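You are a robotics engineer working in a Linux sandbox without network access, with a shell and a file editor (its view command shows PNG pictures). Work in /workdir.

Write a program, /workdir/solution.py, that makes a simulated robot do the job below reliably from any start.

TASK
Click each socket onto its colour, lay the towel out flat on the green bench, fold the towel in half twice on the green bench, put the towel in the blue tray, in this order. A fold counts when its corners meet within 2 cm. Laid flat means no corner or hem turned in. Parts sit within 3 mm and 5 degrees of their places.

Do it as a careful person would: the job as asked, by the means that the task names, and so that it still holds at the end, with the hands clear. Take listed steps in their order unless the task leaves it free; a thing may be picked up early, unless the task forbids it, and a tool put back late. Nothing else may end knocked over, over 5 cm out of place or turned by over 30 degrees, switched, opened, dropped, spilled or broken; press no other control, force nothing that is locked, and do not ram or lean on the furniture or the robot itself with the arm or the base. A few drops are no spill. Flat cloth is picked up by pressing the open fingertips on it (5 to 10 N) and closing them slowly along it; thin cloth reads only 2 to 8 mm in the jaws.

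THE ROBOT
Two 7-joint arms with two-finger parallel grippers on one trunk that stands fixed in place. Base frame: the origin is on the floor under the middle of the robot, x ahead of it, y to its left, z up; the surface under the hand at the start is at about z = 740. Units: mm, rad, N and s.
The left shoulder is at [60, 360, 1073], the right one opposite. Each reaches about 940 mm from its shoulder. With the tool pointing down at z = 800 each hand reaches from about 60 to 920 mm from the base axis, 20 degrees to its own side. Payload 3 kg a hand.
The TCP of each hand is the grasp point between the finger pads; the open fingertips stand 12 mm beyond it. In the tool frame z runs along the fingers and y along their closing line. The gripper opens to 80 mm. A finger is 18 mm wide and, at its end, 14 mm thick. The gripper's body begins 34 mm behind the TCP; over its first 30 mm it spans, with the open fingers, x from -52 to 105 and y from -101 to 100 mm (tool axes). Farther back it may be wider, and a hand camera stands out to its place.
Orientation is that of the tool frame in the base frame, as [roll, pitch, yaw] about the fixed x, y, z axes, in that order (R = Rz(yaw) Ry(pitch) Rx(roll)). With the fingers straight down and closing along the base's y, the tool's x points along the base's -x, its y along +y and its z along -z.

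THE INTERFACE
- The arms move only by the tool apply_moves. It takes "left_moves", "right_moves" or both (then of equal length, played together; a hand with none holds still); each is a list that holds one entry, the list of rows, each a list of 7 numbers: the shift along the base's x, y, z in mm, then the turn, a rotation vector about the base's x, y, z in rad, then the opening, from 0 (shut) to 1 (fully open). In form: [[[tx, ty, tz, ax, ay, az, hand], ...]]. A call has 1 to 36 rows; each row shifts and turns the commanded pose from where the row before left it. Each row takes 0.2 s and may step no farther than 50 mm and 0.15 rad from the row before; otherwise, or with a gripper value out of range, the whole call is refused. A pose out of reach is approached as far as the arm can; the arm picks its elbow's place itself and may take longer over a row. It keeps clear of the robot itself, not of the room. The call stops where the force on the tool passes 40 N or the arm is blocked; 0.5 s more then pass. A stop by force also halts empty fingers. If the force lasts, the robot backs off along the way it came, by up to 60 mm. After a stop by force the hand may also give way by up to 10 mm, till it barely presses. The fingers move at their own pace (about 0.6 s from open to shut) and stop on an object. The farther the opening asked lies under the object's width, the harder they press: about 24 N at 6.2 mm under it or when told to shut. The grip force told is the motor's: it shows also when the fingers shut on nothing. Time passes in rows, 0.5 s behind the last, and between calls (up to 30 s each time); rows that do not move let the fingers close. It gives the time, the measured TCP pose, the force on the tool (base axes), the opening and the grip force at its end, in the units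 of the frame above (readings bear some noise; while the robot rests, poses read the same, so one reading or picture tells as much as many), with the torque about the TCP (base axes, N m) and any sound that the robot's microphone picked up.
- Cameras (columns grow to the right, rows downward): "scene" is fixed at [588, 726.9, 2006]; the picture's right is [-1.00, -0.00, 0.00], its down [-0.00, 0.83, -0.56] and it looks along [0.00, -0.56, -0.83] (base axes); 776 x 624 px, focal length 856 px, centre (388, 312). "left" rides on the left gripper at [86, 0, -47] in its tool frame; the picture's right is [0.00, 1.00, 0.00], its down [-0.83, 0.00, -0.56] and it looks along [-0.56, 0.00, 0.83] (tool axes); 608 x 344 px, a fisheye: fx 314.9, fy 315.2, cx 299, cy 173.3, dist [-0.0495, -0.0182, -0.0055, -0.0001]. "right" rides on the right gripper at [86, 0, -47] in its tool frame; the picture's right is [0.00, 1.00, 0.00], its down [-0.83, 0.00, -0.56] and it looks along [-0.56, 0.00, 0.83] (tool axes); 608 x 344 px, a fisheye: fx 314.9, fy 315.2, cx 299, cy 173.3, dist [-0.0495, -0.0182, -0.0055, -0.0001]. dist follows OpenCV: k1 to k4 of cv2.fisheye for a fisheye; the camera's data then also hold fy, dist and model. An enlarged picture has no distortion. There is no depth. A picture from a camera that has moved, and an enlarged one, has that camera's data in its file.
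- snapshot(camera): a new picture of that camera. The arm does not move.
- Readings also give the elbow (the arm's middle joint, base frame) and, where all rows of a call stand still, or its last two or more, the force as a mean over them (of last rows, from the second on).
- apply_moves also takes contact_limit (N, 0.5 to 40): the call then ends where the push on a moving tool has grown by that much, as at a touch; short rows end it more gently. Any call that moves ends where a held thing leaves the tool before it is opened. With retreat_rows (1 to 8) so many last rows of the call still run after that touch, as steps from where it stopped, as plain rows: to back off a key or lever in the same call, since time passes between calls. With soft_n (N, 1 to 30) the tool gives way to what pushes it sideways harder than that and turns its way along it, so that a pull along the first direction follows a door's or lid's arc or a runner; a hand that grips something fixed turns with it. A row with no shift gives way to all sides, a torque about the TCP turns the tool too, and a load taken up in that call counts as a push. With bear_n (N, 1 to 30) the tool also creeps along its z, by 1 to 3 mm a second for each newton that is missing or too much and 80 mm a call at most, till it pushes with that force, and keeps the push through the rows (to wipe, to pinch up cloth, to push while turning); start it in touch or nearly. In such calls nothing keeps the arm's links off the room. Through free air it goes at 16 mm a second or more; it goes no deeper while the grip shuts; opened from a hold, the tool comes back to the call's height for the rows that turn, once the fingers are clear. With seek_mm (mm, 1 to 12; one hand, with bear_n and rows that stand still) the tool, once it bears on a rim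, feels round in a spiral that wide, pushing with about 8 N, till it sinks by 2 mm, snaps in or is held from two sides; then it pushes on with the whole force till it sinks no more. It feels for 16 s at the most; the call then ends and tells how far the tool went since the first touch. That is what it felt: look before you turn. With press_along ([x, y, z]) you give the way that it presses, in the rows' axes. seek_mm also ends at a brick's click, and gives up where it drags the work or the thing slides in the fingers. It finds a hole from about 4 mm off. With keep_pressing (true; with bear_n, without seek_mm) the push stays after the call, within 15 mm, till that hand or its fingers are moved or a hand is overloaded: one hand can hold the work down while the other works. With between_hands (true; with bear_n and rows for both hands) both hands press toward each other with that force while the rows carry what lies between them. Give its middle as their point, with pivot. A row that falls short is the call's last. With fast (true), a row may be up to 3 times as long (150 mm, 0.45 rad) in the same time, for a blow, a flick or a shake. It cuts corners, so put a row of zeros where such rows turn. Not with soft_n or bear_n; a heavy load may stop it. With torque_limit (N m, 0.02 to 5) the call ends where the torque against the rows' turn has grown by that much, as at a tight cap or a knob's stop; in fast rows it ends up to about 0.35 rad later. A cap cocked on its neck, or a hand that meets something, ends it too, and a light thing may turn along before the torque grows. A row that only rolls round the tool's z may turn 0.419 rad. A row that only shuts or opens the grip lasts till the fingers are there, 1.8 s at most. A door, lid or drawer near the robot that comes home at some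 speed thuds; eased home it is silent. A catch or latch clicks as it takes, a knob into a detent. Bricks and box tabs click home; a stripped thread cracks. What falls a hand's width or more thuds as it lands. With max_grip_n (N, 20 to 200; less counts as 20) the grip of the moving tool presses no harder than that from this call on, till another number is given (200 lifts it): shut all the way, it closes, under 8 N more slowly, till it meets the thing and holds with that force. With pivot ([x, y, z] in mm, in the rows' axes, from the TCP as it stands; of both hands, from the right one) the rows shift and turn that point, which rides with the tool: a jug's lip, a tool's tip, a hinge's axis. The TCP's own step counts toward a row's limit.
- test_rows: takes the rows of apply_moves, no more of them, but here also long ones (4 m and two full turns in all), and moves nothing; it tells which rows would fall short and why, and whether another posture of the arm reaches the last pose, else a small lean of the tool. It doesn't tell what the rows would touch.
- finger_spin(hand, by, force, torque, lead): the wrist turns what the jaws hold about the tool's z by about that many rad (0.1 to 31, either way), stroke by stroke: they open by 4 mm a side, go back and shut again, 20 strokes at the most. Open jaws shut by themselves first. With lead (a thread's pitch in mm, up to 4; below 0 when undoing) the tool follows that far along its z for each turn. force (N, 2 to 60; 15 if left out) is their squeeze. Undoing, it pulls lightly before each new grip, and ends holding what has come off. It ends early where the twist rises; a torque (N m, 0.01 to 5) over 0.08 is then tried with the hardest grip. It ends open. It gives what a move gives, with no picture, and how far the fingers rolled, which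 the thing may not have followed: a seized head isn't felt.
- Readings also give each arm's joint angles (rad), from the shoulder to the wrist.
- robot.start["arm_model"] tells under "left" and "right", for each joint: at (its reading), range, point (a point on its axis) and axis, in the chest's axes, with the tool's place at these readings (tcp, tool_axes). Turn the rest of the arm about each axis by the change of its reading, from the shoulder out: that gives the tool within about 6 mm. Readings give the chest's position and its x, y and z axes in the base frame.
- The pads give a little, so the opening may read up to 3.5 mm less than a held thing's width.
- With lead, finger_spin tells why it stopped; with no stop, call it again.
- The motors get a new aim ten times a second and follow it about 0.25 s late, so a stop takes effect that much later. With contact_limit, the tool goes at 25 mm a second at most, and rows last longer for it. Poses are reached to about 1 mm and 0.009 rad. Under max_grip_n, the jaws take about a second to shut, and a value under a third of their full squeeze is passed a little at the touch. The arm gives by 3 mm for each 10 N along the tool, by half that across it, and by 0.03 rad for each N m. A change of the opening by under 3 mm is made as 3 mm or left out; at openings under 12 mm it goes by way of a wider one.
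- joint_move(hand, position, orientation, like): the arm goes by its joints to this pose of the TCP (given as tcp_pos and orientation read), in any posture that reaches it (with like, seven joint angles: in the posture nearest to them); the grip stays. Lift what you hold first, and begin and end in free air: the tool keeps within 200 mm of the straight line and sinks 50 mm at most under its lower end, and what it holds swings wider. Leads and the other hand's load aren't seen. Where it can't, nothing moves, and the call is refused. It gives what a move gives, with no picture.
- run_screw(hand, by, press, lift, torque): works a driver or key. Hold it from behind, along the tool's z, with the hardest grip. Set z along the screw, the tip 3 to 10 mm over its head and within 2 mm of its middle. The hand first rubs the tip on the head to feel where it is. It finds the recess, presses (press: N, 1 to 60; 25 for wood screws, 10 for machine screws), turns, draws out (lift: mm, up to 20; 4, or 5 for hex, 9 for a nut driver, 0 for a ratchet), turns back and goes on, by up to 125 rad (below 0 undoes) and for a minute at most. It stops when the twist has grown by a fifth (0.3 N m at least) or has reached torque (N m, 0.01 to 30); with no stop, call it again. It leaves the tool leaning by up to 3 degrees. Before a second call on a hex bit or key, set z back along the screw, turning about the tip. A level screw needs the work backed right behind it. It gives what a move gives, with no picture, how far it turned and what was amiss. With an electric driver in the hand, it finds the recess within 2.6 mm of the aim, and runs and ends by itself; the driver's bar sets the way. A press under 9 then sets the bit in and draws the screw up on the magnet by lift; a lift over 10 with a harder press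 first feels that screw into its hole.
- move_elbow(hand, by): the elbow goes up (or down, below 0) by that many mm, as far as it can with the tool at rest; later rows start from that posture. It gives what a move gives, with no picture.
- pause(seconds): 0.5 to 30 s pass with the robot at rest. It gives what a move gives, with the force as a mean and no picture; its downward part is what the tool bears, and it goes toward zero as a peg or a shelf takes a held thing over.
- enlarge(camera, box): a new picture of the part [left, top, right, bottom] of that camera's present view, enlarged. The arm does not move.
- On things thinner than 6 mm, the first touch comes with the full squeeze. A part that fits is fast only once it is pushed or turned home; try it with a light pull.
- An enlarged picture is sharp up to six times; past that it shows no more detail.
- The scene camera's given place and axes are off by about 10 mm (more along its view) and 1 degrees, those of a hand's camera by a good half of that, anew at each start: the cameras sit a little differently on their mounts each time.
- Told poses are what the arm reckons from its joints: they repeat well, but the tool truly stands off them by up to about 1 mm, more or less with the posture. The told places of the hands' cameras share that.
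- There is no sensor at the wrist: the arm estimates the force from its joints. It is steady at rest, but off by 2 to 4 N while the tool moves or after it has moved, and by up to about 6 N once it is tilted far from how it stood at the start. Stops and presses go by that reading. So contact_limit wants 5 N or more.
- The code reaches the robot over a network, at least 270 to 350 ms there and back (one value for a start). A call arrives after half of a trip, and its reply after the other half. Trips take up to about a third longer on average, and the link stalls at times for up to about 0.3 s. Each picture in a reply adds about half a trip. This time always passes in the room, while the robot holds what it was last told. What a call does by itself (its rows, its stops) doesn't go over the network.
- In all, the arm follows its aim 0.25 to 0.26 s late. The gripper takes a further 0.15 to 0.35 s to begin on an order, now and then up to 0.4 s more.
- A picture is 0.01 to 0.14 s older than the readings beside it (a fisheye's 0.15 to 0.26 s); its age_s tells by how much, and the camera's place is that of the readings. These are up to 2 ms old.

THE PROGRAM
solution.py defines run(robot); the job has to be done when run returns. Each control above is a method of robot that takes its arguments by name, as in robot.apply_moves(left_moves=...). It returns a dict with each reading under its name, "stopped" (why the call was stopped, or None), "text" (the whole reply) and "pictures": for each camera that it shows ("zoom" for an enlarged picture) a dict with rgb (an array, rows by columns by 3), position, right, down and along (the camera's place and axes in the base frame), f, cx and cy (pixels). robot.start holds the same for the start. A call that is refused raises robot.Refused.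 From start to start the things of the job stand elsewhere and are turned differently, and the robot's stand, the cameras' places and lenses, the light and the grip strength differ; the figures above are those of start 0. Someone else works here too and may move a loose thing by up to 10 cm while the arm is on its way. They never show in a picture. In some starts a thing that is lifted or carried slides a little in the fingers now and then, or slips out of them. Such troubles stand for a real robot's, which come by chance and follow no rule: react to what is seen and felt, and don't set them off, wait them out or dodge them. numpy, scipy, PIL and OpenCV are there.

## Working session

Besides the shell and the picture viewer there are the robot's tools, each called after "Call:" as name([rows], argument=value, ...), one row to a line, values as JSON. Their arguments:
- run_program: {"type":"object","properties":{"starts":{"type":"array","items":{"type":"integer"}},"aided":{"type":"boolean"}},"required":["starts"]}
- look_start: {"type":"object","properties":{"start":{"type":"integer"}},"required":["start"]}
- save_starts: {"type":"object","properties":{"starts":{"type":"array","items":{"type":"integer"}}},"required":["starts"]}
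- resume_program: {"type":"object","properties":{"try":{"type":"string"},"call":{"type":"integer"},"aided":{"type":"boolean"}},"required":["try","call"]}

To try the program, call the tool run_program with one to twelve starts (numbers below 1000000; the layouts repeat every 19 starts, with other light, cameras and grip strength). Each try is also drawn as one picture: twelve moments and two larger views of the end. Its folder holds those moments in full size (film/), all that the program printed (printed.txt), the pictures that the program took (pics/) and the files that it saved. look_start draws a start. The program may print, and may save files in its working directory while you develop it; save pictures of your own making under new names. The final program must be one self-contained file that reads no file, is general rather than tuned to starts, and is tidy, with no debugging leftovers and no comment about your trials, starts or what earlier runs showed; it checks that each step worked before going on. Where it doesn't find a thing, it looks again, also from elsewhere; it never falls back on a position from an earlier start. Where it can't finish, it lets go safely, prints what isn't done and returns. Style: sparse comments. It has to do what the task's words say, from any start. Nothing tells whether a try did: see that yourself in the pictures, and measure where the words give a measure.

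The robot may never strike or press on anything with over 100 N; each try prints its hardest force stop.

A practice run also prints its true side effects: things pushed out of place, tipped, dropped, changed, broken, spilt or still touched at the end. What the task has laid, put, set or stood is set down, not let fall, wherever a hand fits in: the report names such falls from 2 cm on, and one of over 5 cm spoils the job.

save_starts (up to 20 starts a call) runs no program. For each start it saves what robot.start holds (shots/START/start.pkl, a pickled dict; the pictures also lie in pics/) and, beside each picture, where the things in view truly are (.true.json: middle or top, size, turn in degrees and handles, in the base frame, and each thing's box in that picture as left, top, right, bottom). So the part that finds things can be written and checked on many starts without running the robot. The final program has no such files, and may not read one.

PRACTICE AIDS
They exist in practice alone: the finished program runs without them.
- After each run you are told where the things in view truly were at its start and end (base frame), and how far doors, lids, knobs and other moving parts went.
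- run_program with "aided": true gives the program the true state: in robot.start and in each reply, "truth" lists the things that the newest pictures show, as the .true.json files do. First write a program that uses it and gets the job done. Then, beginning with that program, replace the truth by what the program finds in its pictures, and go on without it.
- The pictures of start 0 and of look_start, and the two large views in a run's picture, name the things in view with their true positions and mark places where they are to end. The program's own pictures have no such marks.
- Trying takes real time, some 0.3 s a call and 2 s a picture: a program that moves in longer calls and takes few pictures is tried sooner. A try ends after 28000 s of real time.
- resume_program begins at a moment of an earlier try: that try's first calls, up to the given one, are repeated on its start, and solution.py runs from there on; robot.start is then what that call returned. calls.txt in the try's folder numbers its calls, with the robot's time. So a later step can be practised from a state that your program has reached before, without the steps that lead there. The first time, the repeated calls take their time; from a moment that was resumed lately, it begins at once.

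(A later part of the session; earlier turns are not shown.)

Call:
run_program(starts=[380,381,382,383,384,385,387,388,390,393,396,398], aided=true)

```text
start 380: the program ran to its end; ended at 1351 s after 678 calls; force stops 0; side effects: none; picture: runs/047_start380/film.png
truly, at the start (base frame, mm): socket rail middle [511.0, 109.0, 763.0], turned 93.0 degrees; banded socket middle [442.0, 174.0, 768.0], turned 19.0 degrees; banded socket middle [523.0, 249.0, 768.0], turned -172.0 degrees; banded socket middle [349.0, 233.0, 768.0], turned 80.0 degrees; banded socket middle [554.0, 168.0, 768.0], turned 155.0 degrees; banded socket middle [617.0, 246.0, 768.0], turned 58.0 degrees; banded socket middle [310.0, 221.0, 768.0], turned -10.0 degrees; banded socket middle [373.0, 178.0, 768.0], turned -160.0 degrees; banded socket middle [299.0, 295.0, 754.0], turned -175.0 degrees; towel middle [445.0, -216.0, 759.0], its own corners [[482.0, -239.0, 741.0], [529.0, -127.0, 743.0], [366.0, -178.0, 741.0], [393.0, -355.0, 748.0]], 29% lying open; green bench top [670.0, -160.0, 740.0], turned -90.0 degrees; towel tray top [487.0, -468.0, 744.0], turned -84.0 degrees; socket board middle [467.0, 175.0, 746.0], turned -90.0 degrees; blue tray middle [487.0, -468.0, 755.0], turned -84.0 degrees
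truly, at the end (base frame, mm): socket rail middle [511.0, 110.0, 763.0], turned 93.0 degrees; banded socket middle [654.0, 117.0, 782.0], turned 38.0 degrees; banded socket middle [524.0, 250.0, 768.0], turned -174.0 degrees; banded socket middle [581.0, 114.0, 782.0], turned 101.0 degrees; banded socket middle [543.0, 112.0, 782.0], turned -154.0 degrees; banded socket middle [503.0, 110.0, 782.0], turned 77.0 degrees; banded socket middle [462.0, 108.0, 782.0], turned 9.0 degrees; banded socket middle [418.0, 105.0, 782.0], turned -141.0 degrees; banded socket middle [507.0, 214.0, 768.0], turned 119.0 degrees; towel middle [493.0, -475.0, 747.0], its own corners [[571.0, -376.0, 745.0], [563.0, -380.0, 759.0], [565.0, -371.0, 750.0], [565.0, -372.0, 746.0]], 26% lying open; green bench top [670.0, -160.0, 740.0], turned -90.0 degrees; towel tray top [485.0, -465.0, 744.0], turned -84.0 degrees; blue tray middle [485.0, -465.0, 755.0], turned -84.0 degrees
SOCKETS FAILED sockets not clicked on: red, white

start 381: the program ran to its end; ended at 4110 s after 1672 calls; force stops 2, the hardest at 40 N; side effects: none; picture: runs/047_start381/film.png
truly, at the start (base frame, mm): socket rail middle [508.0, 73.0, 763.0], turned 87.0 degrees; banded socket middle [380.0, 153.0, 768.0], turned -46.0 degrees; banded socket middle [473.0, 164.0, 768.0], turned 34.0 degrees; banded socket middle [287.0, 255.0, 749.0], turned 16.0 degrees; banded socket middle [486.0, 235.0, 768.0], turned -100.0 degrees; banded socket middle [599.0, 256.0, 768.0], turned 48.0 degrees; banded socket middle [328.0, 136.0, 768.0], turned -19.0 degrees; banded socket middle [560.0, 173.0, 768.0], turned 158.0 degrees; banded socket middle [427.0, 160.0, 768.0], turned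 -8.0 degrees; towel middle [481.0, -207.0, 759.0], its own corners [[507.0, -233.0, 741.0], [554.0, -121.0, 746.0], [446.0, -127.0, 741.0], [407.0, -338.0, 754.0]], 30% lying open; green bench top [670.0, -160.0, 740.0], turned -90.0 degrees; towel tray top [443.0, -479.0, 744.0], turned -102.0 degrees; socket board middle [461.0, 155.0, 746.0], turned -82.0 degrees; blue tray middle [443.0, -479.0, 755.0], turned -102.0 degrees
truly, at the end (base frame, mm): socket rail middle [506.0, 72.0, 763.0], turned 84.0 degrees; banded socket middle [648.0, 58.0, 783.0], turned -25.0 degrees; banded socket middle [613.0, 63.0, 783.0], turned 45.0 degrees; banded socket middle [287.0, 255.0, 749.0], turned 16.0 degrees; banded socket middle [538.0, 69.0, 782.0], turned -89.0 degrees; banded socket middle [498.0, 73.0, 782.0], turned 59.0 degrees; banded socket middle [456.0, 77.0, 782.0], turned -8.0 degrees; banded socket middle [412.0, 82.0, 782.0], turned 168.0 degrees; banded socket middle [365.0, 87.0, 782.0], turned 10.0 degrees; towel middle [546.0, -238.0, 743.0], its own corners [[447.0, -58.0, 748.0], [746.0, -264.0, 741.0], [746.0, -275.0, 741.0], [444.0, -65.0, 745.0]], 51% lying open; green bench top [670.0, -160.0, 740.0], turned -90.0 degrees; towel tray top [442.0, -480.0, 744.0], turned -102.0 degrees; blue tray middle [442.0, -480.0, 755.0], turned -102.0 degrees
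SOCKETS FAILED sockets not clicked on: orange
Not done: the towel (a hand did not get through: out of reach).

start 382: the program ran to its end; ended at 1977 s after 854 calls; force stops 0; side effects: none; picture: runs/047_start382/film.png
truly, at the start (base frame, mm): socket rail middle [572.0, 67.0, 762.0], turned -97.0 degrees; banded socket middle [508.0, 159.0, 768.0], turned -169.0 degrees; banded socket middle [552.0, 249.0, 768.0], turned 40.0 degrees; banded socket middle [368.0, 245.0, 768.0], turned -154.0 degrees; banded socket middle [513.0, 227.0, 768.0], turned 58.0 degrees; banded socket middle [471.0, 163.0, 768.0], turned -65.0 degrees; banded socket middle [306.0, 188.0, 768.0], turned -114.0 degrees; banded socket middle [423.0, 287.0, 753.0], turned -1.0 degrees; banded socket middle [363.0, 138.0, 768.0], turned 154.0 degrees; towel middle [466.0, -168.0, 760.0], its own corners [[490.0, -194.0, 741.0], [544.0, -95.0, 750.0], [424.0, -86.0, 741.0], [405.0, -312.0, 769.0]], 28% lying open; green bench top [670.0, -160.0, 740.0], turned -90.0 degrees; towel tray top [447.0, -415.0, 744.0], turned -91.0 degrees; socket board middle [469.0, 167.0, 746.0], turned -91.0 degrees; blue tray middle [447.0, -415.0, 755.0], turned -91.0 degrees
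truly, at the end (base frame, mm): socket rail middle [573.0, 64.0, 761.0], turned -96.0 degrees; banded socket middle [431.0, 74.0, 782.0], turned -160.0 degrees; banded socket middle [466.0, 70.0, 781.0], turned 50.0 degrees; banded socket middle [503.0, 66.0, 780.0], turned -144.0 degrees; banded socket middle [541.0, 63.0, 780.0], turned 68.0 degrees; banded socket middle [581.0, 59.0, 779.0], turned -53.0 degrees; banded socket middle [623.0, 54.0, 778.0], turned -103.0 degrees; banded socket middle [666.0, 50.0, 777.0], turned 46.0 degrees; banded socket middle [713.0, 45.0, 776.0], turned 171.0 degrees; towel middle [462.0, -183.0, 745.0], its own corners [[470.0, -54.0, 743.0], [495.0, -81.0, 757.0], [480.0, -60.0, 741.0], [470.0, -54.0, 741.0]], 26% lying open; green bench top [670.0, -160.0, 740.0], turned -90.0 degrees; towel tray top [451.0, -414.0, 744.0], turned -92.0 degrees; blue tray middle [451.0, -414.0, 755.0], turned -92.0 degrees
Not done: the towel (the fingers did not get all layers).

start 383: the program ran to its end; ended at 3233 s after 1418 calls; force stops 0; side effects: none; picture: runs/047_start383/film.png
truly, at the start (base frame, mm): socket rail middle [465.0, 112.0, 763.0], turned -90.0 degrees; banded socket middle [504.0, 254.0, 768.0], turned 75.0 degrees; banded socket middle [570.0, 194.0, 768.0], turned 88.0 degrees; banded socket middle [275.0, 211.0, 749.0], turned 67.0 degrees; banded socket middle [442.0, 228.0, 768.0], turned -1.0 degrees; banded socket middle [480.0, 220.0, 768.0], turned -88.0 degrees; banded socket middle [409.0, 185.0, 768.0], turned -11.0 degrees; banded socket middle [311.0, 254.0, 768.0], turned -117.0 degrees; banded socket middle [373.0, 244.0, 768.0], turned 21.0 degrees; towel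 middle [434.0, -137.0, 765.0], its own corners [[455.0, -172.0, 741.0], [519.0, -80.0, 745.0], [405.0, -52.0, 741.0], [366.0, -241.0, 741.0]], 21% lying open; green bench top [670.0, -160.0, 740.0], turned -90.0 degrees; towel tray top [505.0, -515.0, 744.0], turned -94.0 degrees; socket board middle [465.0, 170.0, 746.0], turned -90.0 degrees; blue tray middle [505.0, -515.0, 755.0], turned -94.0 degrees
truly, at the end (base frame, mm): socket rail middle [465.0, 111.0, 763.0], turned -90.0 degrees; banded socket middle [322.0, 111.0, 782.0], turned 92.0 degrees; banded socket middle [358.0, 111.0, 782.0], turned 105.0 degrees; banded socket middle [275.0, 211.0, 749.0], turned 67.0 degrees; banded socket middle [433.0, 111.0, 782.0], turned 16.0 degrees; banded socket middle [473.0, 111.0, 782.0], turned -88.0 degrees; banded socket middle [515.0, 111.0, 782.0], turned 7.0 degrees; banded socket middle [559.0, 111.0, 782.0], turned -101.0 degrees; banded socket middle [606.0, 111.0, 782.0], turned 38.0 degrees; towel middle [546.0, -189.0, 742.0], its own corners [[746.0, -220.0, 744.0], [454.0, -15.0, 744.0], [444.0, -11.0, 741.0], [745.0, -224.0, 743.0]], 51% lying open; green bench top [670.0, -160.0, 740.0], turned -90.0 degrees; towel tray top [503.0, -514.0, 744.0], turned -93.0 degrees; blue tray middle [503.0, -514.0, 755.0], turned -93.0 degrees
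SOCKETS FAILED sockets not clicked on: orange
Not done: the towel (the towel lies where it cannot be folded).

start 384: the program ran to its end; ended at 2969 s after 1181 calls; force stops 0; side effects: none; picture: runs/047_start384/film.png
truly, at the start (base frame, mm): socket rail middle [569.0, 243.0, 763.0], turned -87.0 degrees; banded socket middle [532.0, 304.0, 768.0], turned 173.0 degrees; banded socket middle [628.0, 431.0, 748.0], turned 1.0 degrees; banded socket middle [425.0, 311.0, 768.0], turned -70.0 degrees; banded socket middle [446.0, 351.0, 768.0], turned -159.0 degrees; banded socket middle [721.0, 376.0, 768.0], turned -176.0 degrees; banded socket middle [406.0, 359.0, 768.0], turned -88.0 degrees; banded socket middle [606.0, 336.0, 768.0], turned -67.0 degrees; banded socket middle [547.0, 383.0, 768.0], turned 80.0 degrees; towel middle [607.0, -27.0, 760.0], its own corners [[644.0, -54.0, 741.0], [656.0, 58.0, 755.0], [557.0, 36.0, 741.0], [592.0, -166.0, 741.0]], 25% lying open; green bench top [770.0, -10.0, 740.0], turned -90.0 degrees; towel tray top [612.0, -366.0, 744.0], turned -97.0 degrees; socket board middle [566.0, 301.0, 746.0], turned -87.0 degrees; blue tray middle [612.0, -366.0, 755.0], turned -97.0 degrees
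truly, at the end (base frame, mm): socket rail middle [570.0, 242.0, 763.0], turned -87.0 degrees; banded socket middle [427.0, 235.0, 782.0], turned 163.0 degrees; banded socket middle [463.0, 237.0, 782.0], turned 125.0 degrees; banded socket middle [500.0, 239.0, 782.0], turned -50.0 degrees; banded socket middle [538.0, 241.0, 782.0], turned -140.0 degrees; banded socket middle [578.0, 243.0, 782.0], turned -157.0 degrees; banded socket middle [620.0, 245.0, 782.0], turned -70.0 degrees; banded socket middle [664.0, 247.0, 782.0], turned -48.0 degrees; banded socket middle [711.0, 249.0, 782.0], turned 90.0 degrees; towel middle [614.0, -64.0, 749.0], its own corners [[565.0, 90.0, 741.0], [775.0, -62.0, 741.0], [766.0, -45.0, 750.0], [577.0, 89.0, 746.0]], 39% lying open; green bench top [770.0, -10.0, 740.0], turned -90.0 degrees; towel tray top [610.0, -364.0, 744.0], turned -97.0 degrees; blue tray middle [610.0, -364.0, 755.0], turned -97.0 degrees; socket board middle [567.0, 300.0, 746.0], turned -87.0 degrees
Not done: the towel (the fingers missed the towel).

start 385: the program ran to its end; ended at 2863 s after 1165 calls; force stops 0; side effects: none; picture: runs/047_start385/film.png
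truly, at the start (base frame, mm): socket rail middle [563.0, 154.0, 763.0], turned -88.0 degrees; banded socket middle [596.0, 278.0, 768.0], turned 176.0 degrees; banded socket middle [690.0, 291.0, 768.0], turned -16.0 degrees; banded socket middle [503.0, 270.0, 768.0], turned 81.0 degrees; banded socket middle [467.0, 295.0, 768.0], turned 74.0 degrees; banded socket middle [700.0, 237.0, 768.0], turned -88.0 degrees; banded socket middle [634.0, 303.0, 768.0], turned 150.0 degrees; banded socket middle [543.0, 342.0, 753.0], turned 11.0 degrees; banded socket middle [407.0, 219.0, 768.0], turned 136.0 degrees; towel middle [517.0, -169.0, 763.0], its own corners [[542.0, -186.0, 741.0], [588.0, -84.0, 743.0], [474.0, -122.0, 741.0], [471.0, -293.0, 741.0]], 22% lying open; green bench top [770.0, -110.0, 740.0], turned -90.0 degrees; towel tray top [606.0, -496.0, 744.0], turned -111.0 degrees; socket board middle [561.0, 212.0, 746.0], turned -88.0 degrees
truly, at the end (base frame, mm): socket rail middle [564.0, 154.0, 763.0], turned -88.0 degrees; banded socket middle [421.0, 149.0, 782.0], turned -158.0 degrees; banded socket middle [457.0, 150.0, 782.0], turned 4.0 degrees; banded socket middle [494.0, 152.0, 782.0], turned 100.0 degrees; banded socket middle [532.0, 153.0, 782.0], turned 93.0 degrees; banded socket middle [572.0, 154.0, 782.0], turned -69.0 degrees; banded socket middle [614.0, 156.0, 782.0], turned 168.0 degrees; banded socket middle [658.0, 158.0, 782.0], turned -176.0 degrees; banded socket middle [705.0, 160.0, 782.0], turned 156.0 degrees; towel middle [578.0, -120.0, 745.0], its own corners [[592.0, 8.0, 741.0], [611.0, 1.0, 748.0], [623.0, -6.0, 741.0], [585.0, 2.0, 741.0]], 27% lying open; green bench top [770.0, -110.0, 740.0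], turned -90.0 degrees; towel tray top [604.0, -491.0, 744.0], turned -110.0 degrees; blue tray middle [604.0, -491.0, 755.0], turned -110.0 degrees
Not done: the towel (the second fold is not neat).

start 387: the program ran to its end; ended at 1572 s after 691 calls; force stops 0; side effects: none; picture: runs/047_start387/film.png
truly, at the start (base frame, mm): socket rail middle [557.0, 156.0, 763.0], turned -97.0 degrees; banded socket middle [556.0, 210.0, 768.0], turned 107.0 degrees; banded socket middle [682.0, 209.0, 768.0], turned -20.0 degrees; banded socket middle [636.0, 276.0, 768.0], turned 40.0 degrees; banded socket middle [676.0, 288.0, 768.0], turned -67.0 degrees; banded socket middle [722.0, 249.0, 768.0], turned -139.0 degrees; banded socket middle [627.0, 209.0, 768.0], turned -10.0 degrees; banded socket middle [399.0, 252.0, 768.0], turned -150.0 degrees; banded socket middle [548.0, 289.0, 768.0], turned 127.0 degrees; towel middle [534.0, -50.0, 761.0], its own corners [[547.0, -87.0, 741.0], [635.0, -7.0, 742.0], [557.0, 22.0, 741.0], [451.0, -161.0, 743.0]], 21% lying open; green bench top [770.0, -110.0, 740.0], turned -90.0 degrees; towel tray top [578.0, -475.0, 744.0], turned -117.0 degrees; socket board middle [564.0, 214.0, 746.0], turned -97.0 degrees
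truly, at the end (base frame, mm): socket rail middle [558.0, 155.0, 763.0], turned -97.0 degrees; banded socket middle [416.0, 174.0, 782.0], turned 154.0 degrees; banded socket middle [452.0, 169.0, 782.0], turned -12.0 degrees; banded socket middle [489.0, 164.0, 782.0], turned 50.0 degrees; banded socket middle [527.0, 159.0, 782.0], turned -156.0 degrees; banded socket middle [566.0, 154.0, 782.0], turned -129.0 degrees; banded socket middle [608.0, 149.0, 782.0], turned -10.0 degrees; banded socket middle [652.0, 143.0, 782.0], turned -140.0 degrees; banded socket middle [698.0, 137.0, 782.0], turned 136.0 degrees; towel middle [577.0, -473.0, 748.0], its own corners [[699.0, -442.0, 745.0], [696.0, -459.0, 750.0], [700.0, -449.0, 753.0], [700.0, -432.0, 745.0]], 27% lying open; green bench top [770.0, -110.0, 740.0], turned -90.0 degrees; towel tray top [576.0, -474.0, 744.0], turned -117.0 degrees; blue tray middle [576.0, -474.0, 755.0], turned -117.0 degrees

start 388: the program ran to its end; ended at 1143 s after 523 calls; force stops 0; side effects: none; picture: runs/047_start388/film.png
truly, at the start (base frame, mm): socket rail middle [530.0, 171.0, 763.0], turned -86.0 degrees; banded socket middle [654.0, 311.0, 768.0], turned -67.0 degrees; banded socket middle [584.0, 243.0, 768.0], turned -169.0 degrees; banded socket middle [455.0, 341.0, 749.0], turned 173.0 degrees; banded socket middle [523.0, 311.0, 768.0], turned 80.0 degrees; banded socket middle [414.0, 241.0, 768.0], turned -178.0 degrees; banded socket middle [468.0, 245.0, 768.0], turned -106.0 degrees; banded socket middle [537.0, 247.0, 768.0], turned -105.0 degrees; banded socket middle [363.0, 229.0, 768.0], turned 33.0 degrees; towel middle [508.0, -52.0, 761.0], its own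 corners [[525.0, -86.0, 741.0], [611.0, -30.0, 751.0], [531.0, 43.0, 741.0], [410.0, -160.0, 741.0]], 25% lying open; green bench top [720.0, -110.0, 740.0], turned -90.0 degrees; towel tray top [496.0, -450.0, 744.0], turned -96.0 degrees; socket board middle [526.0, 229.0, 746.0], turned -86.0 degrees; blue tray middle [496.0, -450.0, 755.0], turned -96.0 degrees
truly, at the end (base frame, mm): socket rail middle [531.0, 171.0, 763.0], turned -86.0 degrees; banded socket middle [388.0, 161.0, 782.0], turned -47.0 degrees; banded socket middle [424.0, 164.0, 782.0], turned -153.0 degrees; banded socket middle [461.0, 166.0, 782.0], turned 5.0 degrees; banded socket middle [499.0, 169.0, 782.0], turned 103.0 degrees; banded socket middle [539.0, 171.0, 782.0], turned -161.0 degrees; banded socket middle [581.0, 174.0, 782.0], turned -86.0 degrees; banded socket middle [624.0, 177.0, 782.0], turned -84.0 degrees; banded socket middle [671.0, 181.0, 782.0], turned 55.0 degrees; towel middle [496.0, -457.0, 747.0], its own corners [[591.0, -375.0, 748.0], [592.0, -373.0, 749.0], [594.0, -384.0, 752.0], [596.0, -380.0, 745.0]], 26% lying open; green bench top [720.0, -110.0, 740.0], turned -90.0 degrees; towel tray top [496.0, -450.0, 744.0], turned -97.0 degrees; blue tray middle [496.0, -450.0, 755.0], turned -97.0 degrees

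start 390: the program ran to its end; ended at 2974 s after 1255 calls; force stops 6, the hardest at 40 N; side effects: none; picture: runs/047_start390/film.png
truly, at the start (base frame, mm): socket rail middle [585.0, 119.0, 762.0], turned 104.0 degrees; banded socket middle [357.0, 291.0, 768.0], turned -106.0 degrees; banded socket middle [535.0, 331.0, 748.0], turned 3.0 degrees; banded socket middle [334.0, 171.0, 768.0], turned 68.0 degrees; banded socket middle [480.0, 212.0, 768.0], turned 19.0 degrees; banded socket middle [460.0, 274.0, 768.0], turned -36.0 degrees; banded socket middle [376.0, 211.0, 768.0], turned 78.0 degrees; banded socket middle [518.0, 234.0, 768.0], turned -88.0 degrees; banded socket middle [397.0, 279.0, 768.0], turned -88.0 degrees; towel middle [466.0, -118.0, 761.0], its own corners [[490.0, -144.0, 741.0], [544.0, -45.0, 749.0], [430.0, -41.0, 741.0], [397.0, -253.0, 758.0]], 28% lying open; green bench top [670.0, -110.0, 740.0], turned -90.0 degrees; towel tray top [431.0, -357.0, 744.0], turned -87.0 degrees; socket board middle [458.0, 212.0, 746.0], turned -88.0 degrees; blue tray middle [431.0, -357.0, 755.0], turned -87.0 degrees
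truly, at the end (base frame, mm): socket rail middle [593.0, 78.0, 751.0], turned 114.0 degrees; banded socket middle [724.0, 134.0, 771.0], turned -64.0 degrees; banded socket middle [691.0, 120.0, 770.0], turned -177.0 degrees; banded socket middle [656.0, 106.0, 771.0], turned 99.0 degrees; banded socket middle [622.0, 91.0, 770.0], turned 59.0 degrees; banded socket middle [586.0, 74.0, 770.0], turned 6.0 degrees; banded socket middle [547.0, 58.0, 770.0], turned 119.0 degrees; banded socket middle [507.0, 40.0, 770.0], turned -49.0 degrees; banded socket middle [464.0, 21.0, 770.0], turned -49.0 degrees; towel middle [425.0, -349.0, 749.0], its own corners [[513.0, -274.0, 762.0], [495.0, -258.0, 767.0], [504.0, -256.0, 753.0], [509.0, -258.0, 754.0]], 26% lying open; green bench top [670.0, -110.0, 740.0], turned -90.0 degrees; towel tray top [430.0, -362.0, 744.0], turned -87.0 degrees; blue tray middle [430.0, -362.0, 755.0], turned -87.0 degrees

start 393: the program ran to its end; ended at 2101 s after 962 calls; force stops 0; side effects: none; picture: runs/047_start393/film.png
truly, at the start (base frame, mm): socket rail middle [567.0, 266.0, 763.0], turned -88.0 degrees; banded socket middle [473.0, 328.0, 768.0], turned -43.0 degrees; banded socket middle [581.0, 314.0, 768.0], turned -178.0 degrees; banded socket middle [732.0, 360.0, 768.0], turned -90.0 degrees; banded socket middle [666.0, 349.0, 768.0], turned 136.0 degrees; banded socket middle [592.0, 442.0, 750.0], turned -162.0 degrees; banded socket middle [548.0, 406.0, 768.0], turned 83.0 degrees; banded socket middle [673.0, 403.0, 768.0], turned -176.0 degrees; banded socket middle [487.0, 453.0, 754.0], turned -169.0 degrees; towel middle [610.0, -14.0, 761.0], its own corners [[638.0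, -51.0, 741.0], [716.0, 42.0, 744.0], [564.0, 52.0, 741.0], [540.0, -132.0, 741.0]], 26% lying open; green bench top [770.0, -10.0, 740.0], turned -90.0 degrees; towel tray top [568.0, -329.0, 744.0], turned -104.0 degrees; socket board middle [565.0, 324.0, 746.0], turned -88.0 degrees; blue tray middle [568.0, -329.0, 755.0], turned -104.0 degrees
truly, at the end (base frame, mm): socket rail middle [568.0, 266.0, 763.0], turned -88.0 degrees; banded socket middle [425.0, 261.0, 782.0], turned -23.0 degrees; banded socket middle [581.0, 314.0, 768.0], turned -178.0 degrees; banded socket middle [498.0, 263.0, 782.0], turned -72.0 degrees; banded socket middle [536.0, 265.0, 782.0], turned 155.0 degrees; banded socket middle [605.0, 331.0, 762.0], turned 147.0 degrees; banded socket middle [618.0, 267.0, 782.0], turned 102.0 degrees; banded socket middle [662.0, 269.0, 782.0], turned -162.0 degrees; banded socket middle [708.0, 271.0, 782.0], turned 34.0 degrees; towel middle [577.0, -319.0, 748.0], its own corners [[681.0, -270.0, 750.0], [689.0, -258.0, 746.0], [687.0, -253.0, 747.0], [682.0, -247.0, 748.0]], 26% lying open; green bench top [770.0, -10.0, 740.0], turned -90.0 degrees; towel tray top [567.0, -327.0, 744.0], turned -104.0 degrees; socket board middle [565.0, 324.0, 746.0], turned -88.0 degrees; blue tray middle [567.0, -327.0, 755.0], turned -104.0 degrees
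SOCKETS FAILED sockets not clicked on: red, green

start 396: the program ran to its end; ended at 2398 s after 1047 calls; force stops 0; side effects: none; picture: runs/047_start396/film.png
truly, at the start (base frame, mm): socket rail middle [451.0, 213.0, 763.0], turned -96.0 degrees; banded socket middle [380.0, 306.0, 768.0], turned -164.0 degrees; banded socket middle [608.0, 268.0, 768.0], turned -11.0 degrees; banded socket middle [325.0, 352.0, 768.0], turned -96.0 degrees; banded socket middle [609.0, 310.0, 768.0], turned 142.0 degrees; banded socket middle [542.0, 289.0, 768.0], turned 20.0 degrees; banded socket middle [323.0, 314.0, 768.0], turned 6.0 degrees; banded socket middle [421.0, 290.0, 768.0], turned -106.0 degrees; banded socket middle [517.0, 354.0, 768.0], turned -153.0 degrees; towel middle [513.0, -98.0, 762.0], its own corners [[547.0, -103.0, 741.0], [577.0, 9.0, 744.0], [474.0, -19.0, 741.0], [498.0, -249.0, 741.0]], 26% lying open; green bench top [670.0, -60.0, 740.0], turned -90.0 degrees; towel tray top [472.0, -396.0, 744.0], turned -115.0 degrees; socket board middle [457.0, 270.0, 746.0], turned -96.0 degrees
truly, at the end (base frame, mm): socket rail middle [452.0, 213.0, 763.0], turned -96.0 degrees; banded socket middle [309.0, 228.0, 782.0], turned -162.0 degrees; banded socket middle [479.0, 262.0, 760.0], turned 43.0 degrees; banded socket middle [382.0, 220.0, 782.0], turned -83.0 degrees; banded socket middle [420.0, 216.0, 782.0], turned 171.0 degrees; banded socket middle [460.0, 212.0, 782.0], turned 30.0 degrees; banded socket middle [501.0, 208.0, 782.0], turned 44.0 degrees; banded socket middle [545.0, 204.0, 782.0], turned -95.0 degrees; banded socket middle [592.0, 199.0, 782.0], turned -142.0 degrees;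 towel middle [579.0, -110.0, 747.0], its own corners [[744.0, -93.0, 741.0], [550.0, 44.0, 741.0], [475.0, 57.0, 742.0], [739.0, -164.0, 760.0]], 46% lying open; green bench top [670.0, -60.0, 740.0], turned -90.0 degrees; towel tray top [471.0, -397.0, 744.0], turned -115.0 degrees; blue tray middle [471.0, -397.0, 755.0], turned -115.0 degrees; socket board middle [457.0, 271.0, 746.0], turned -96.0 degrees
SOCKETS FAILED sockets not clicked on: red
Not done: the towel (the fingers missed the towel).

start 398: the program ran to its end; ended at 3079 s after 1286 calls; force stops 3, the hardest at 40 N; side effects: none; picture: runs/047_start398/film.png
truly, at the start (base frame, mm): socket rail middle [465.0, 112.0, 763.0], turned -90.0 degrees; banded socket middle [562.0, 190.0, 768.0], turned 138.0 degrees; banded socket middle [630.0, 241.0, 768.0], turned 126.0 degrees; banded socket middle [315.0, 293.0, 749.0], turned -174.0 degrees; banded socket middle [342.0, 187.0, 768.0], turned 13.0 degrees; banded socket middle [517.0, 233.0, 768.0], turned -4.0 degrees; banded socket middle [390.0, 168.0, 768.0], turned -128.0 degrees; banded socket middle [486.0, 181.0, 768.0], turned 46.0 degrees; banded socket middle [428.0, 246.0, 768.0], turned -94.0 degrees; towel middle [517.0, -145.0, 762.0], its own corners [[541.0, -165.0, 741.0], [615.0, -61.0, 741.0], [519.0, -64.0, 742.0], [458.0, -274.0, 747.0]], 24% lying open; green bench top [670.0, -160.0, 740.0], turned -90.0 degrees; towel tray top [496.0, -483.0, 744.0], turned -63.0 degrees; socket board middle [465.0, 170.0, 746.0], turned -90.0 degrees; blue tray middle [496.0, -483.0, 755.0], turned -63.0 degrees
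truly, at the end (base frame, mm): socket rail middle [466.0, 111.0, 763.0], turned -90.0 degrees; banded socket middle [323.0, 111.0, 782.0], turned 157.0 degrees; banded socket middle [359.0, 111.0, 782.0], turned 142.0 degrees; banded socket middle [502.0, 197.0, 761.0], turned 62.0 degrees; banded socket middle [434.0, 111.0, 782.0], turned 30.0 degrees; banded socket middle [474.0, 111.0, 782.0], turned 14.0 degrees; banded socket middle [516.0, 111.0, 782.0], turned -75.0 degrees; banded socket middle [560.0, 111.0, 782.0], turned 68.0 degrees; banded socket middle [607.0, 111.0, 782.0], turned -77.0 degrees; towel middle [477.0, -153.0, 745.0], its own corners [[519.0, -38.0, 741.0], [483.0, -30.0, 741.0], [484.0, -25.0, 742.0], [508.0, -35.0, 745.0]], 28% lying open; green bench top [670.0, -160.0, 740.0], turned -90.0 degrees; towel tray top [494.0, -485.0, 744.0], turned -61.0 degrees; blue tray middle [494.0, -485.0, 755.0], turned -61.0 degrees
SOCKETS FAILED sockets not clicked on: orange
Not done: the towel (the second fold is not neat).
```

```bash
cd /workdir; ls; wc -l src/*.py; ls runs | tail -20
```

```text
dev
pics
runs
shots
solution.py
src
start0
   89 src/10_head.py
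  168 src/20_view.py
  157 src/30_rail.py
  138 src/40_sockets.py
  206 src/50_arms.py
  431 src/60_socket_job.py
  126 src/70_cloth.py
   88 src/75_tray.py
  537 src/80_towel_job.py
   19 src/90_run.py
 1959 total
044_start21
044_start211
044_start40
044_start59
044_start78
044_start97
045_start2
046_start18
047_start380
047_start381
047_start382
047_start383
047_start384
047_start385
047_start387
047_start388
047_start390
047_start393
047_start396
047_start398
```

```bash
cd /workdir; cat src/50_arms.py
```

```text
# ---------------------------------------------------------------- the arms

def bearing(hand, p):
    return heading([p[0] - 60, p[1] - 360 * SIDE[hand]])


def wrist_angle(hand, p, yaw):
    """The yaw as the wrist would turn to it, and how far that is from the middle of its range."""
    middle = bearing(hand, p) - 0.785 * SIDE[hand]
    return middle + wrap(yaw - middle), abs(wrap(yaw - middle))


def lean_and_yaw(hand, p, axes):
    lean = turn_between(-UP, axes[:, 2])
    return np.r_[lean, wrist_angle(hand, p, heading(-(rot(-lean) @ axes)[:, 0]))[0]]


def skeleton(hand, p, axes):
    """Balls (x, y, z, radius) that stand for an arm with its elbow up, and how far its wrist is from its shoulder."""
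    shoulder = np.array([60.0, 360 * SIDE[hand], 1073])
    flange = p - 207 * axes[:, 2]
    wrist = flange + 88 * unit(np.cross(axes[:, 2], np.cross(shoulder - flange, axes[:, 2])))
    span = norm(wrist - shoulder)
    along = np.clip((span ** 2 + 327 ** 2 - 393 ** 2) / (2 * span), -327, 327)
    frame = frame_along(wrist - shoulder, UP)
    elbow = shoulder + frame @ [np.sqrt(327 ** 2 - along ** 2), 0, along]
    limbs = ((p + axes @ [0, -75, -65], p + axes @ [0, 75, -65], 32), (p, p + axes @ [85, 0, -80], 30),
             (p - 130 * axes[:, 2], p - 230 * axes[:, 2], 55), (flange, wrist, 62), (wrist, elbow, 72), (elbow, shoulder, 70))
    return np.concatenate([np.c_[np.linspace(a, b, 8), [radius] * 8] for a, b, radius in limbs]), span


def in_reach(hand, p, axes):
    return 228 < skeleton(hand, p, axes)[1] < 703


def eased(hand, p, axes):
    """The pose, leaned as little as will do, so that the wrist is neither too far from the shoulder nor too near."""
    hinge = at(across(way(bearing(hand, p))), 0)
    for lean in sorted(np.arange(-0.7, 0.71, 0.05), key=abs):
        if 245 < skeleton(hand, p, rot(lean * hinge) @ axes)[1] < 690:
            return p, rot(lean * hinge) @ axes
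    return p, axes


def arms_apart(poses):
    """The least distance between the arms at these poses."""
    a, b = (skeleton(hand, *poses[hand][:2])[0] for hand in HANDS)
    return (np.linalg.norm(a[:, None, :3] - b[:, :3], axis=2) - a[:, 3:] - b[:, 3]).min()


def clearance(p, axes, opening, obstacles):
    """The least distance of the gripper from the bench and from a cloud of points."""
    gap = opening / 2
    boxes = np.array([[[-9, gap, -20], [9, gap + 15, 12.5]], [[-13, gap, -34], [13, gap + 30, -17]],
                      [[-24, 0, -150], [24, 102, -34]], [[-52, 0, -150], [-24, 50, -49]],
                      [[24, 0, -150], [96, 30, -50]], [[24, 0, -150], [106, 30, -62]]])
    local = (obstacles - p) @ axes
    local[:, 1] = np.abs(local[:, 1])
    outside = np.maximum(np.maximum(boxes[:, :1] - local, local - boxes[:, 1:]), 0)
    corners = np.concatenate([box_corners(low * [1, 0, 1] - high * [0, 1, 0], high) for low, high in boxes])
    return min(np.linalg.norm(outside, axis=2).min(initial=99), (p + corners @ axes.T)[:, 2].min() - BENCH + 3)


class Arms:
    """Both arms and the cameras. A goal is (position, axes, opening in mm); None or nothing keeps what is."""

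    def __init__(self, robot):
        self.robot, self.now = robot, robot.start
        self.opening = {hand: min(80.0, self.width(hand)) for hand in HANDS}
        self.mounts = {camera: np.zeros(6) for camera in ("scene",) + HANDS}
        self.eyes = {}
        for hand in HANDS:
            p, axes = self.pose(hand)
            eye, eye_axes = camera_pose(robot.start["pictures"][hand])
            self.eyes[hand] = (axes.T @ (eye - p), axes.T @ eye_axes)

    def pose(self, hand):
        return self.tcp(hand), Rotation.from_euler("xyz", self.now[hand + "_orientation"]).as_matrix()

    def tcp(self, hand):
        return np.array(self.now[hand + "_tcp_pos"], float)

    def width(self, hand):
        return self.now[hand + "_gripper_width"]

    def plan(self, goals, step):
        goals = {hand: g if isinstance(g, list) else [g] for hand, g in goals.items()}
        state = {hand: (*self.pose(hand), self.opening[hand]) for hand in goals}
        rows = {hand: [] for hand in goals}
        for legs in zip(*goals.values()):
            spans, count = {}, 1
            for hand, leg in zip(goals, legs):
                old = state[hand]
                new = state[hand] = tuple(o if n is None else n for o, n in zip(old, (*leg, None, None, None)))
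                a, b = lean_and_yaw(hand, *old[:2]), lean_and_yaw(hand, *new[:2])
                spans[hand] = (new[0] - old[0], a, b)
                count = max(count, norm(new[0] - old[0]) / step, (norm(b[:3] - a[:3]) + abs(b[3] - a[3])) / 0.14)
            count = int(np.ceil(count))
            for hand, (shift, a, b) in spans.items():
                turns = [rot(q[:3]) @ tool(q[3]) for q in np.linspace(a, b, count + 1)]
                rows[hand] += [[*shift / count, *rotvec(s @ r.T), state[hand][2] / 80] for r, s in zip(turns, turns[1:])]
        return rows

    def play(self, rows, **options):
        """Plays the rows; gives the reason if they were stopped."""
        for first in range(0, len(next(iter(rows.values()))), 36):
            part = {hand: [[float(x) for x in row] for row in r[first:first + 36]] for hand, r in rows.items()}
            self.now = self.robot.apply_moves(**{hand + "_moves": [r] for hand, r in part.items()}, **options)
            self.opening.update({hand: 80 * r[-1][6] for hand, r in part.items()})
            if self.now["stopped"]:
                return self.now["stopped"]
        return None

    def move(self, goals, step=45.0, **options):
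        return self.play(self.plan(goals, step), **options)

    def go(self, hand, *goals, step=45.0):
        """A move of one hand that has to arrive."""
        self.travel({hand: list(goals)}, step)

    def travel(self, goals, step=45.0):
        ends = {hand: [goal[0] for goal in legs if goal[0] is not None][-1] for hand, legs in goals.items()}
        for _ in range(2):
            stopped = self.move(goals, step)
            miss = max(norm(self.tcp(hand) - end) for hand, end in ends.items())
            if stopped or miss < 3 or miss > 20:
                break
            goals = {hand: (end,) for hand, end in ends.items()}
        if stopped or miss > 6:
            raise Trouble(f"a hand did not get through: {stopped or 'out of reach'}")

    def grip(self, hands, openings, **options):
        return self.play({hand: [[0] * 6 + [o / 80] for o in openings] for hand in hands}, **options)

    def wait(self, seconds):
        self.now = self.robot.pause(seconds=seconds)

    def reaches(self, hand, *goals):
        """Whether the last goal is in reach by way of the others."""
        steps = np.array(self.plan({hand: list(goals)}, 45.0)[hand])
        rows = []
        for part in np.array_split(steps, min(len(steps), 36)):
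            turn = np.linalg.multi_dot([np.eye(3)] + [rot(row[3:6]) for row in part[::-1]])
            rows.append([float(x) for x in (*part[:, :3].sum(0), *rotvec(turn), 1)])
        try:
            return "would fall short" not in self.robot.test_rows(**{hand + "_moves": [rows]})["text"]
        except self.robot.Refused:
            return False

    def rise(self, hand, z):
        if self.tcp(hand)[2] < z:
            self.move({hand: (at(self.tcp(hand), z),)})

    def park(self, *hands):
        """Takes hands up and aside, out of each other's way."""
        self.move({hand: [(at(self.tcp(hand), max(self.tcp(hand)[2], BENCH + 150)),),
                          (at((400, 560 * SIDE[hand]), BENCH + 330), tool(), 80)] for hand in hands})

    def straighten(self, hand):
        """Brings an arm whose elbow has wandered back to the upright posture; the hand has to be in free air."""
        p, axes = self.pose(hand)
        joints, side, aim = self.now[hand + "_joint angles"], SIDE[hand], bearing(hand, p)
        elbow = skeleton(hand, p, axes)[0][39, :3]
        if norm(elbow - self.now[hand + "_elbow"]) < 60 and abs(joints[2]) < 1.2:
            return
        lean = np.arctan2((elbow[:2] - [60, 360 * side]) @ way(aim), elbow[2] - 1073) - 0.255
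        like = [-side * aim, lean, 0, joints[3], 0, np.pi - lean - joints[3], side * (lean_and_yaw(hand, p, axes)[3] - aim)]
        try:
            self.now = self.robot.joint_move(hand=hand, position=p.tolist(), orientation=self.now[hand + "_orientation"],
                                             like=[float(q) for q in like])
        except self.robot.Refused as refused:
            note("REFUSED", refused)
            self.now = self.robot.move_elbow(hand=hand, by=300)
        note("straightened", hand, np.array(joints), np.array(self.now[hand + "_joint angles"]), norm(elbow - self.now[hand + "_elbow"]))

    def viewpoint(self, hand, point, yaw, pitch, distance):
        """The pose from which the hand's camera looks straight at a point."""
        axes = tool(yaw, pitch)
        eye, eye_axes = self.eyes[hand]
        return point - axes @ (eye + distance * eye_axes[:, 2]), axes

    def look(self, camera, point, radius):
        """An enlarged picture of a ball round a point, with the fingers marked as hiding what is behind them."""
        picture = self.robot.start["pictures"][camera]
        eye, eye_axes = camera_pose(picture)
        if camera in HANDS:
            p, axes = self.pose(camera)
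            eye, eye_axes = p + axes @ self.eyes[camera][0], axes @ self.eyes[camera][1]
        q = (point - eye) @ eye_axes
        off = np.arctan2(norm(q[:2]), q[2])
        off = off * (1 + picture["dist"][0] * off ** 2) if camera in HANDS else np.tan(off)
        size = np.array(picture["rgb"].shape[1::-1])
        half = picture["f"] * np.arctan2(radius, norm(q))
        middle = np.clip([picture["cx"], picture["cy"]] + picture["f"] * off * unit(q[:2]), 10, size - 10)
        box = np.r_[np.maximum(middle - half, 0), np.minimum(middle + half, size)]
        reply = self.robot.enlarge(camera=camera, box=[int(b) for b in box])
        view = View(reply["pictures"]["zoom"], camera, self.mounts[camera])
        if camera in HANDS:
            gap, margin = self.width(camera) / 2, 0.5 if self.mounts[camera].any() else 6.0
            finger = np.r_[box_corners([-9 - margin, gap - margin, -20], [9 + margin, gap + 15 + margin, 12 + margin]),
                           box_corners([-14, gap + 10, -40], [14, gap + 36, -34])]
            for side in (1, -1):
                view.hide(p + finger * [1, side, 1] @ axes.T)
        return view
```

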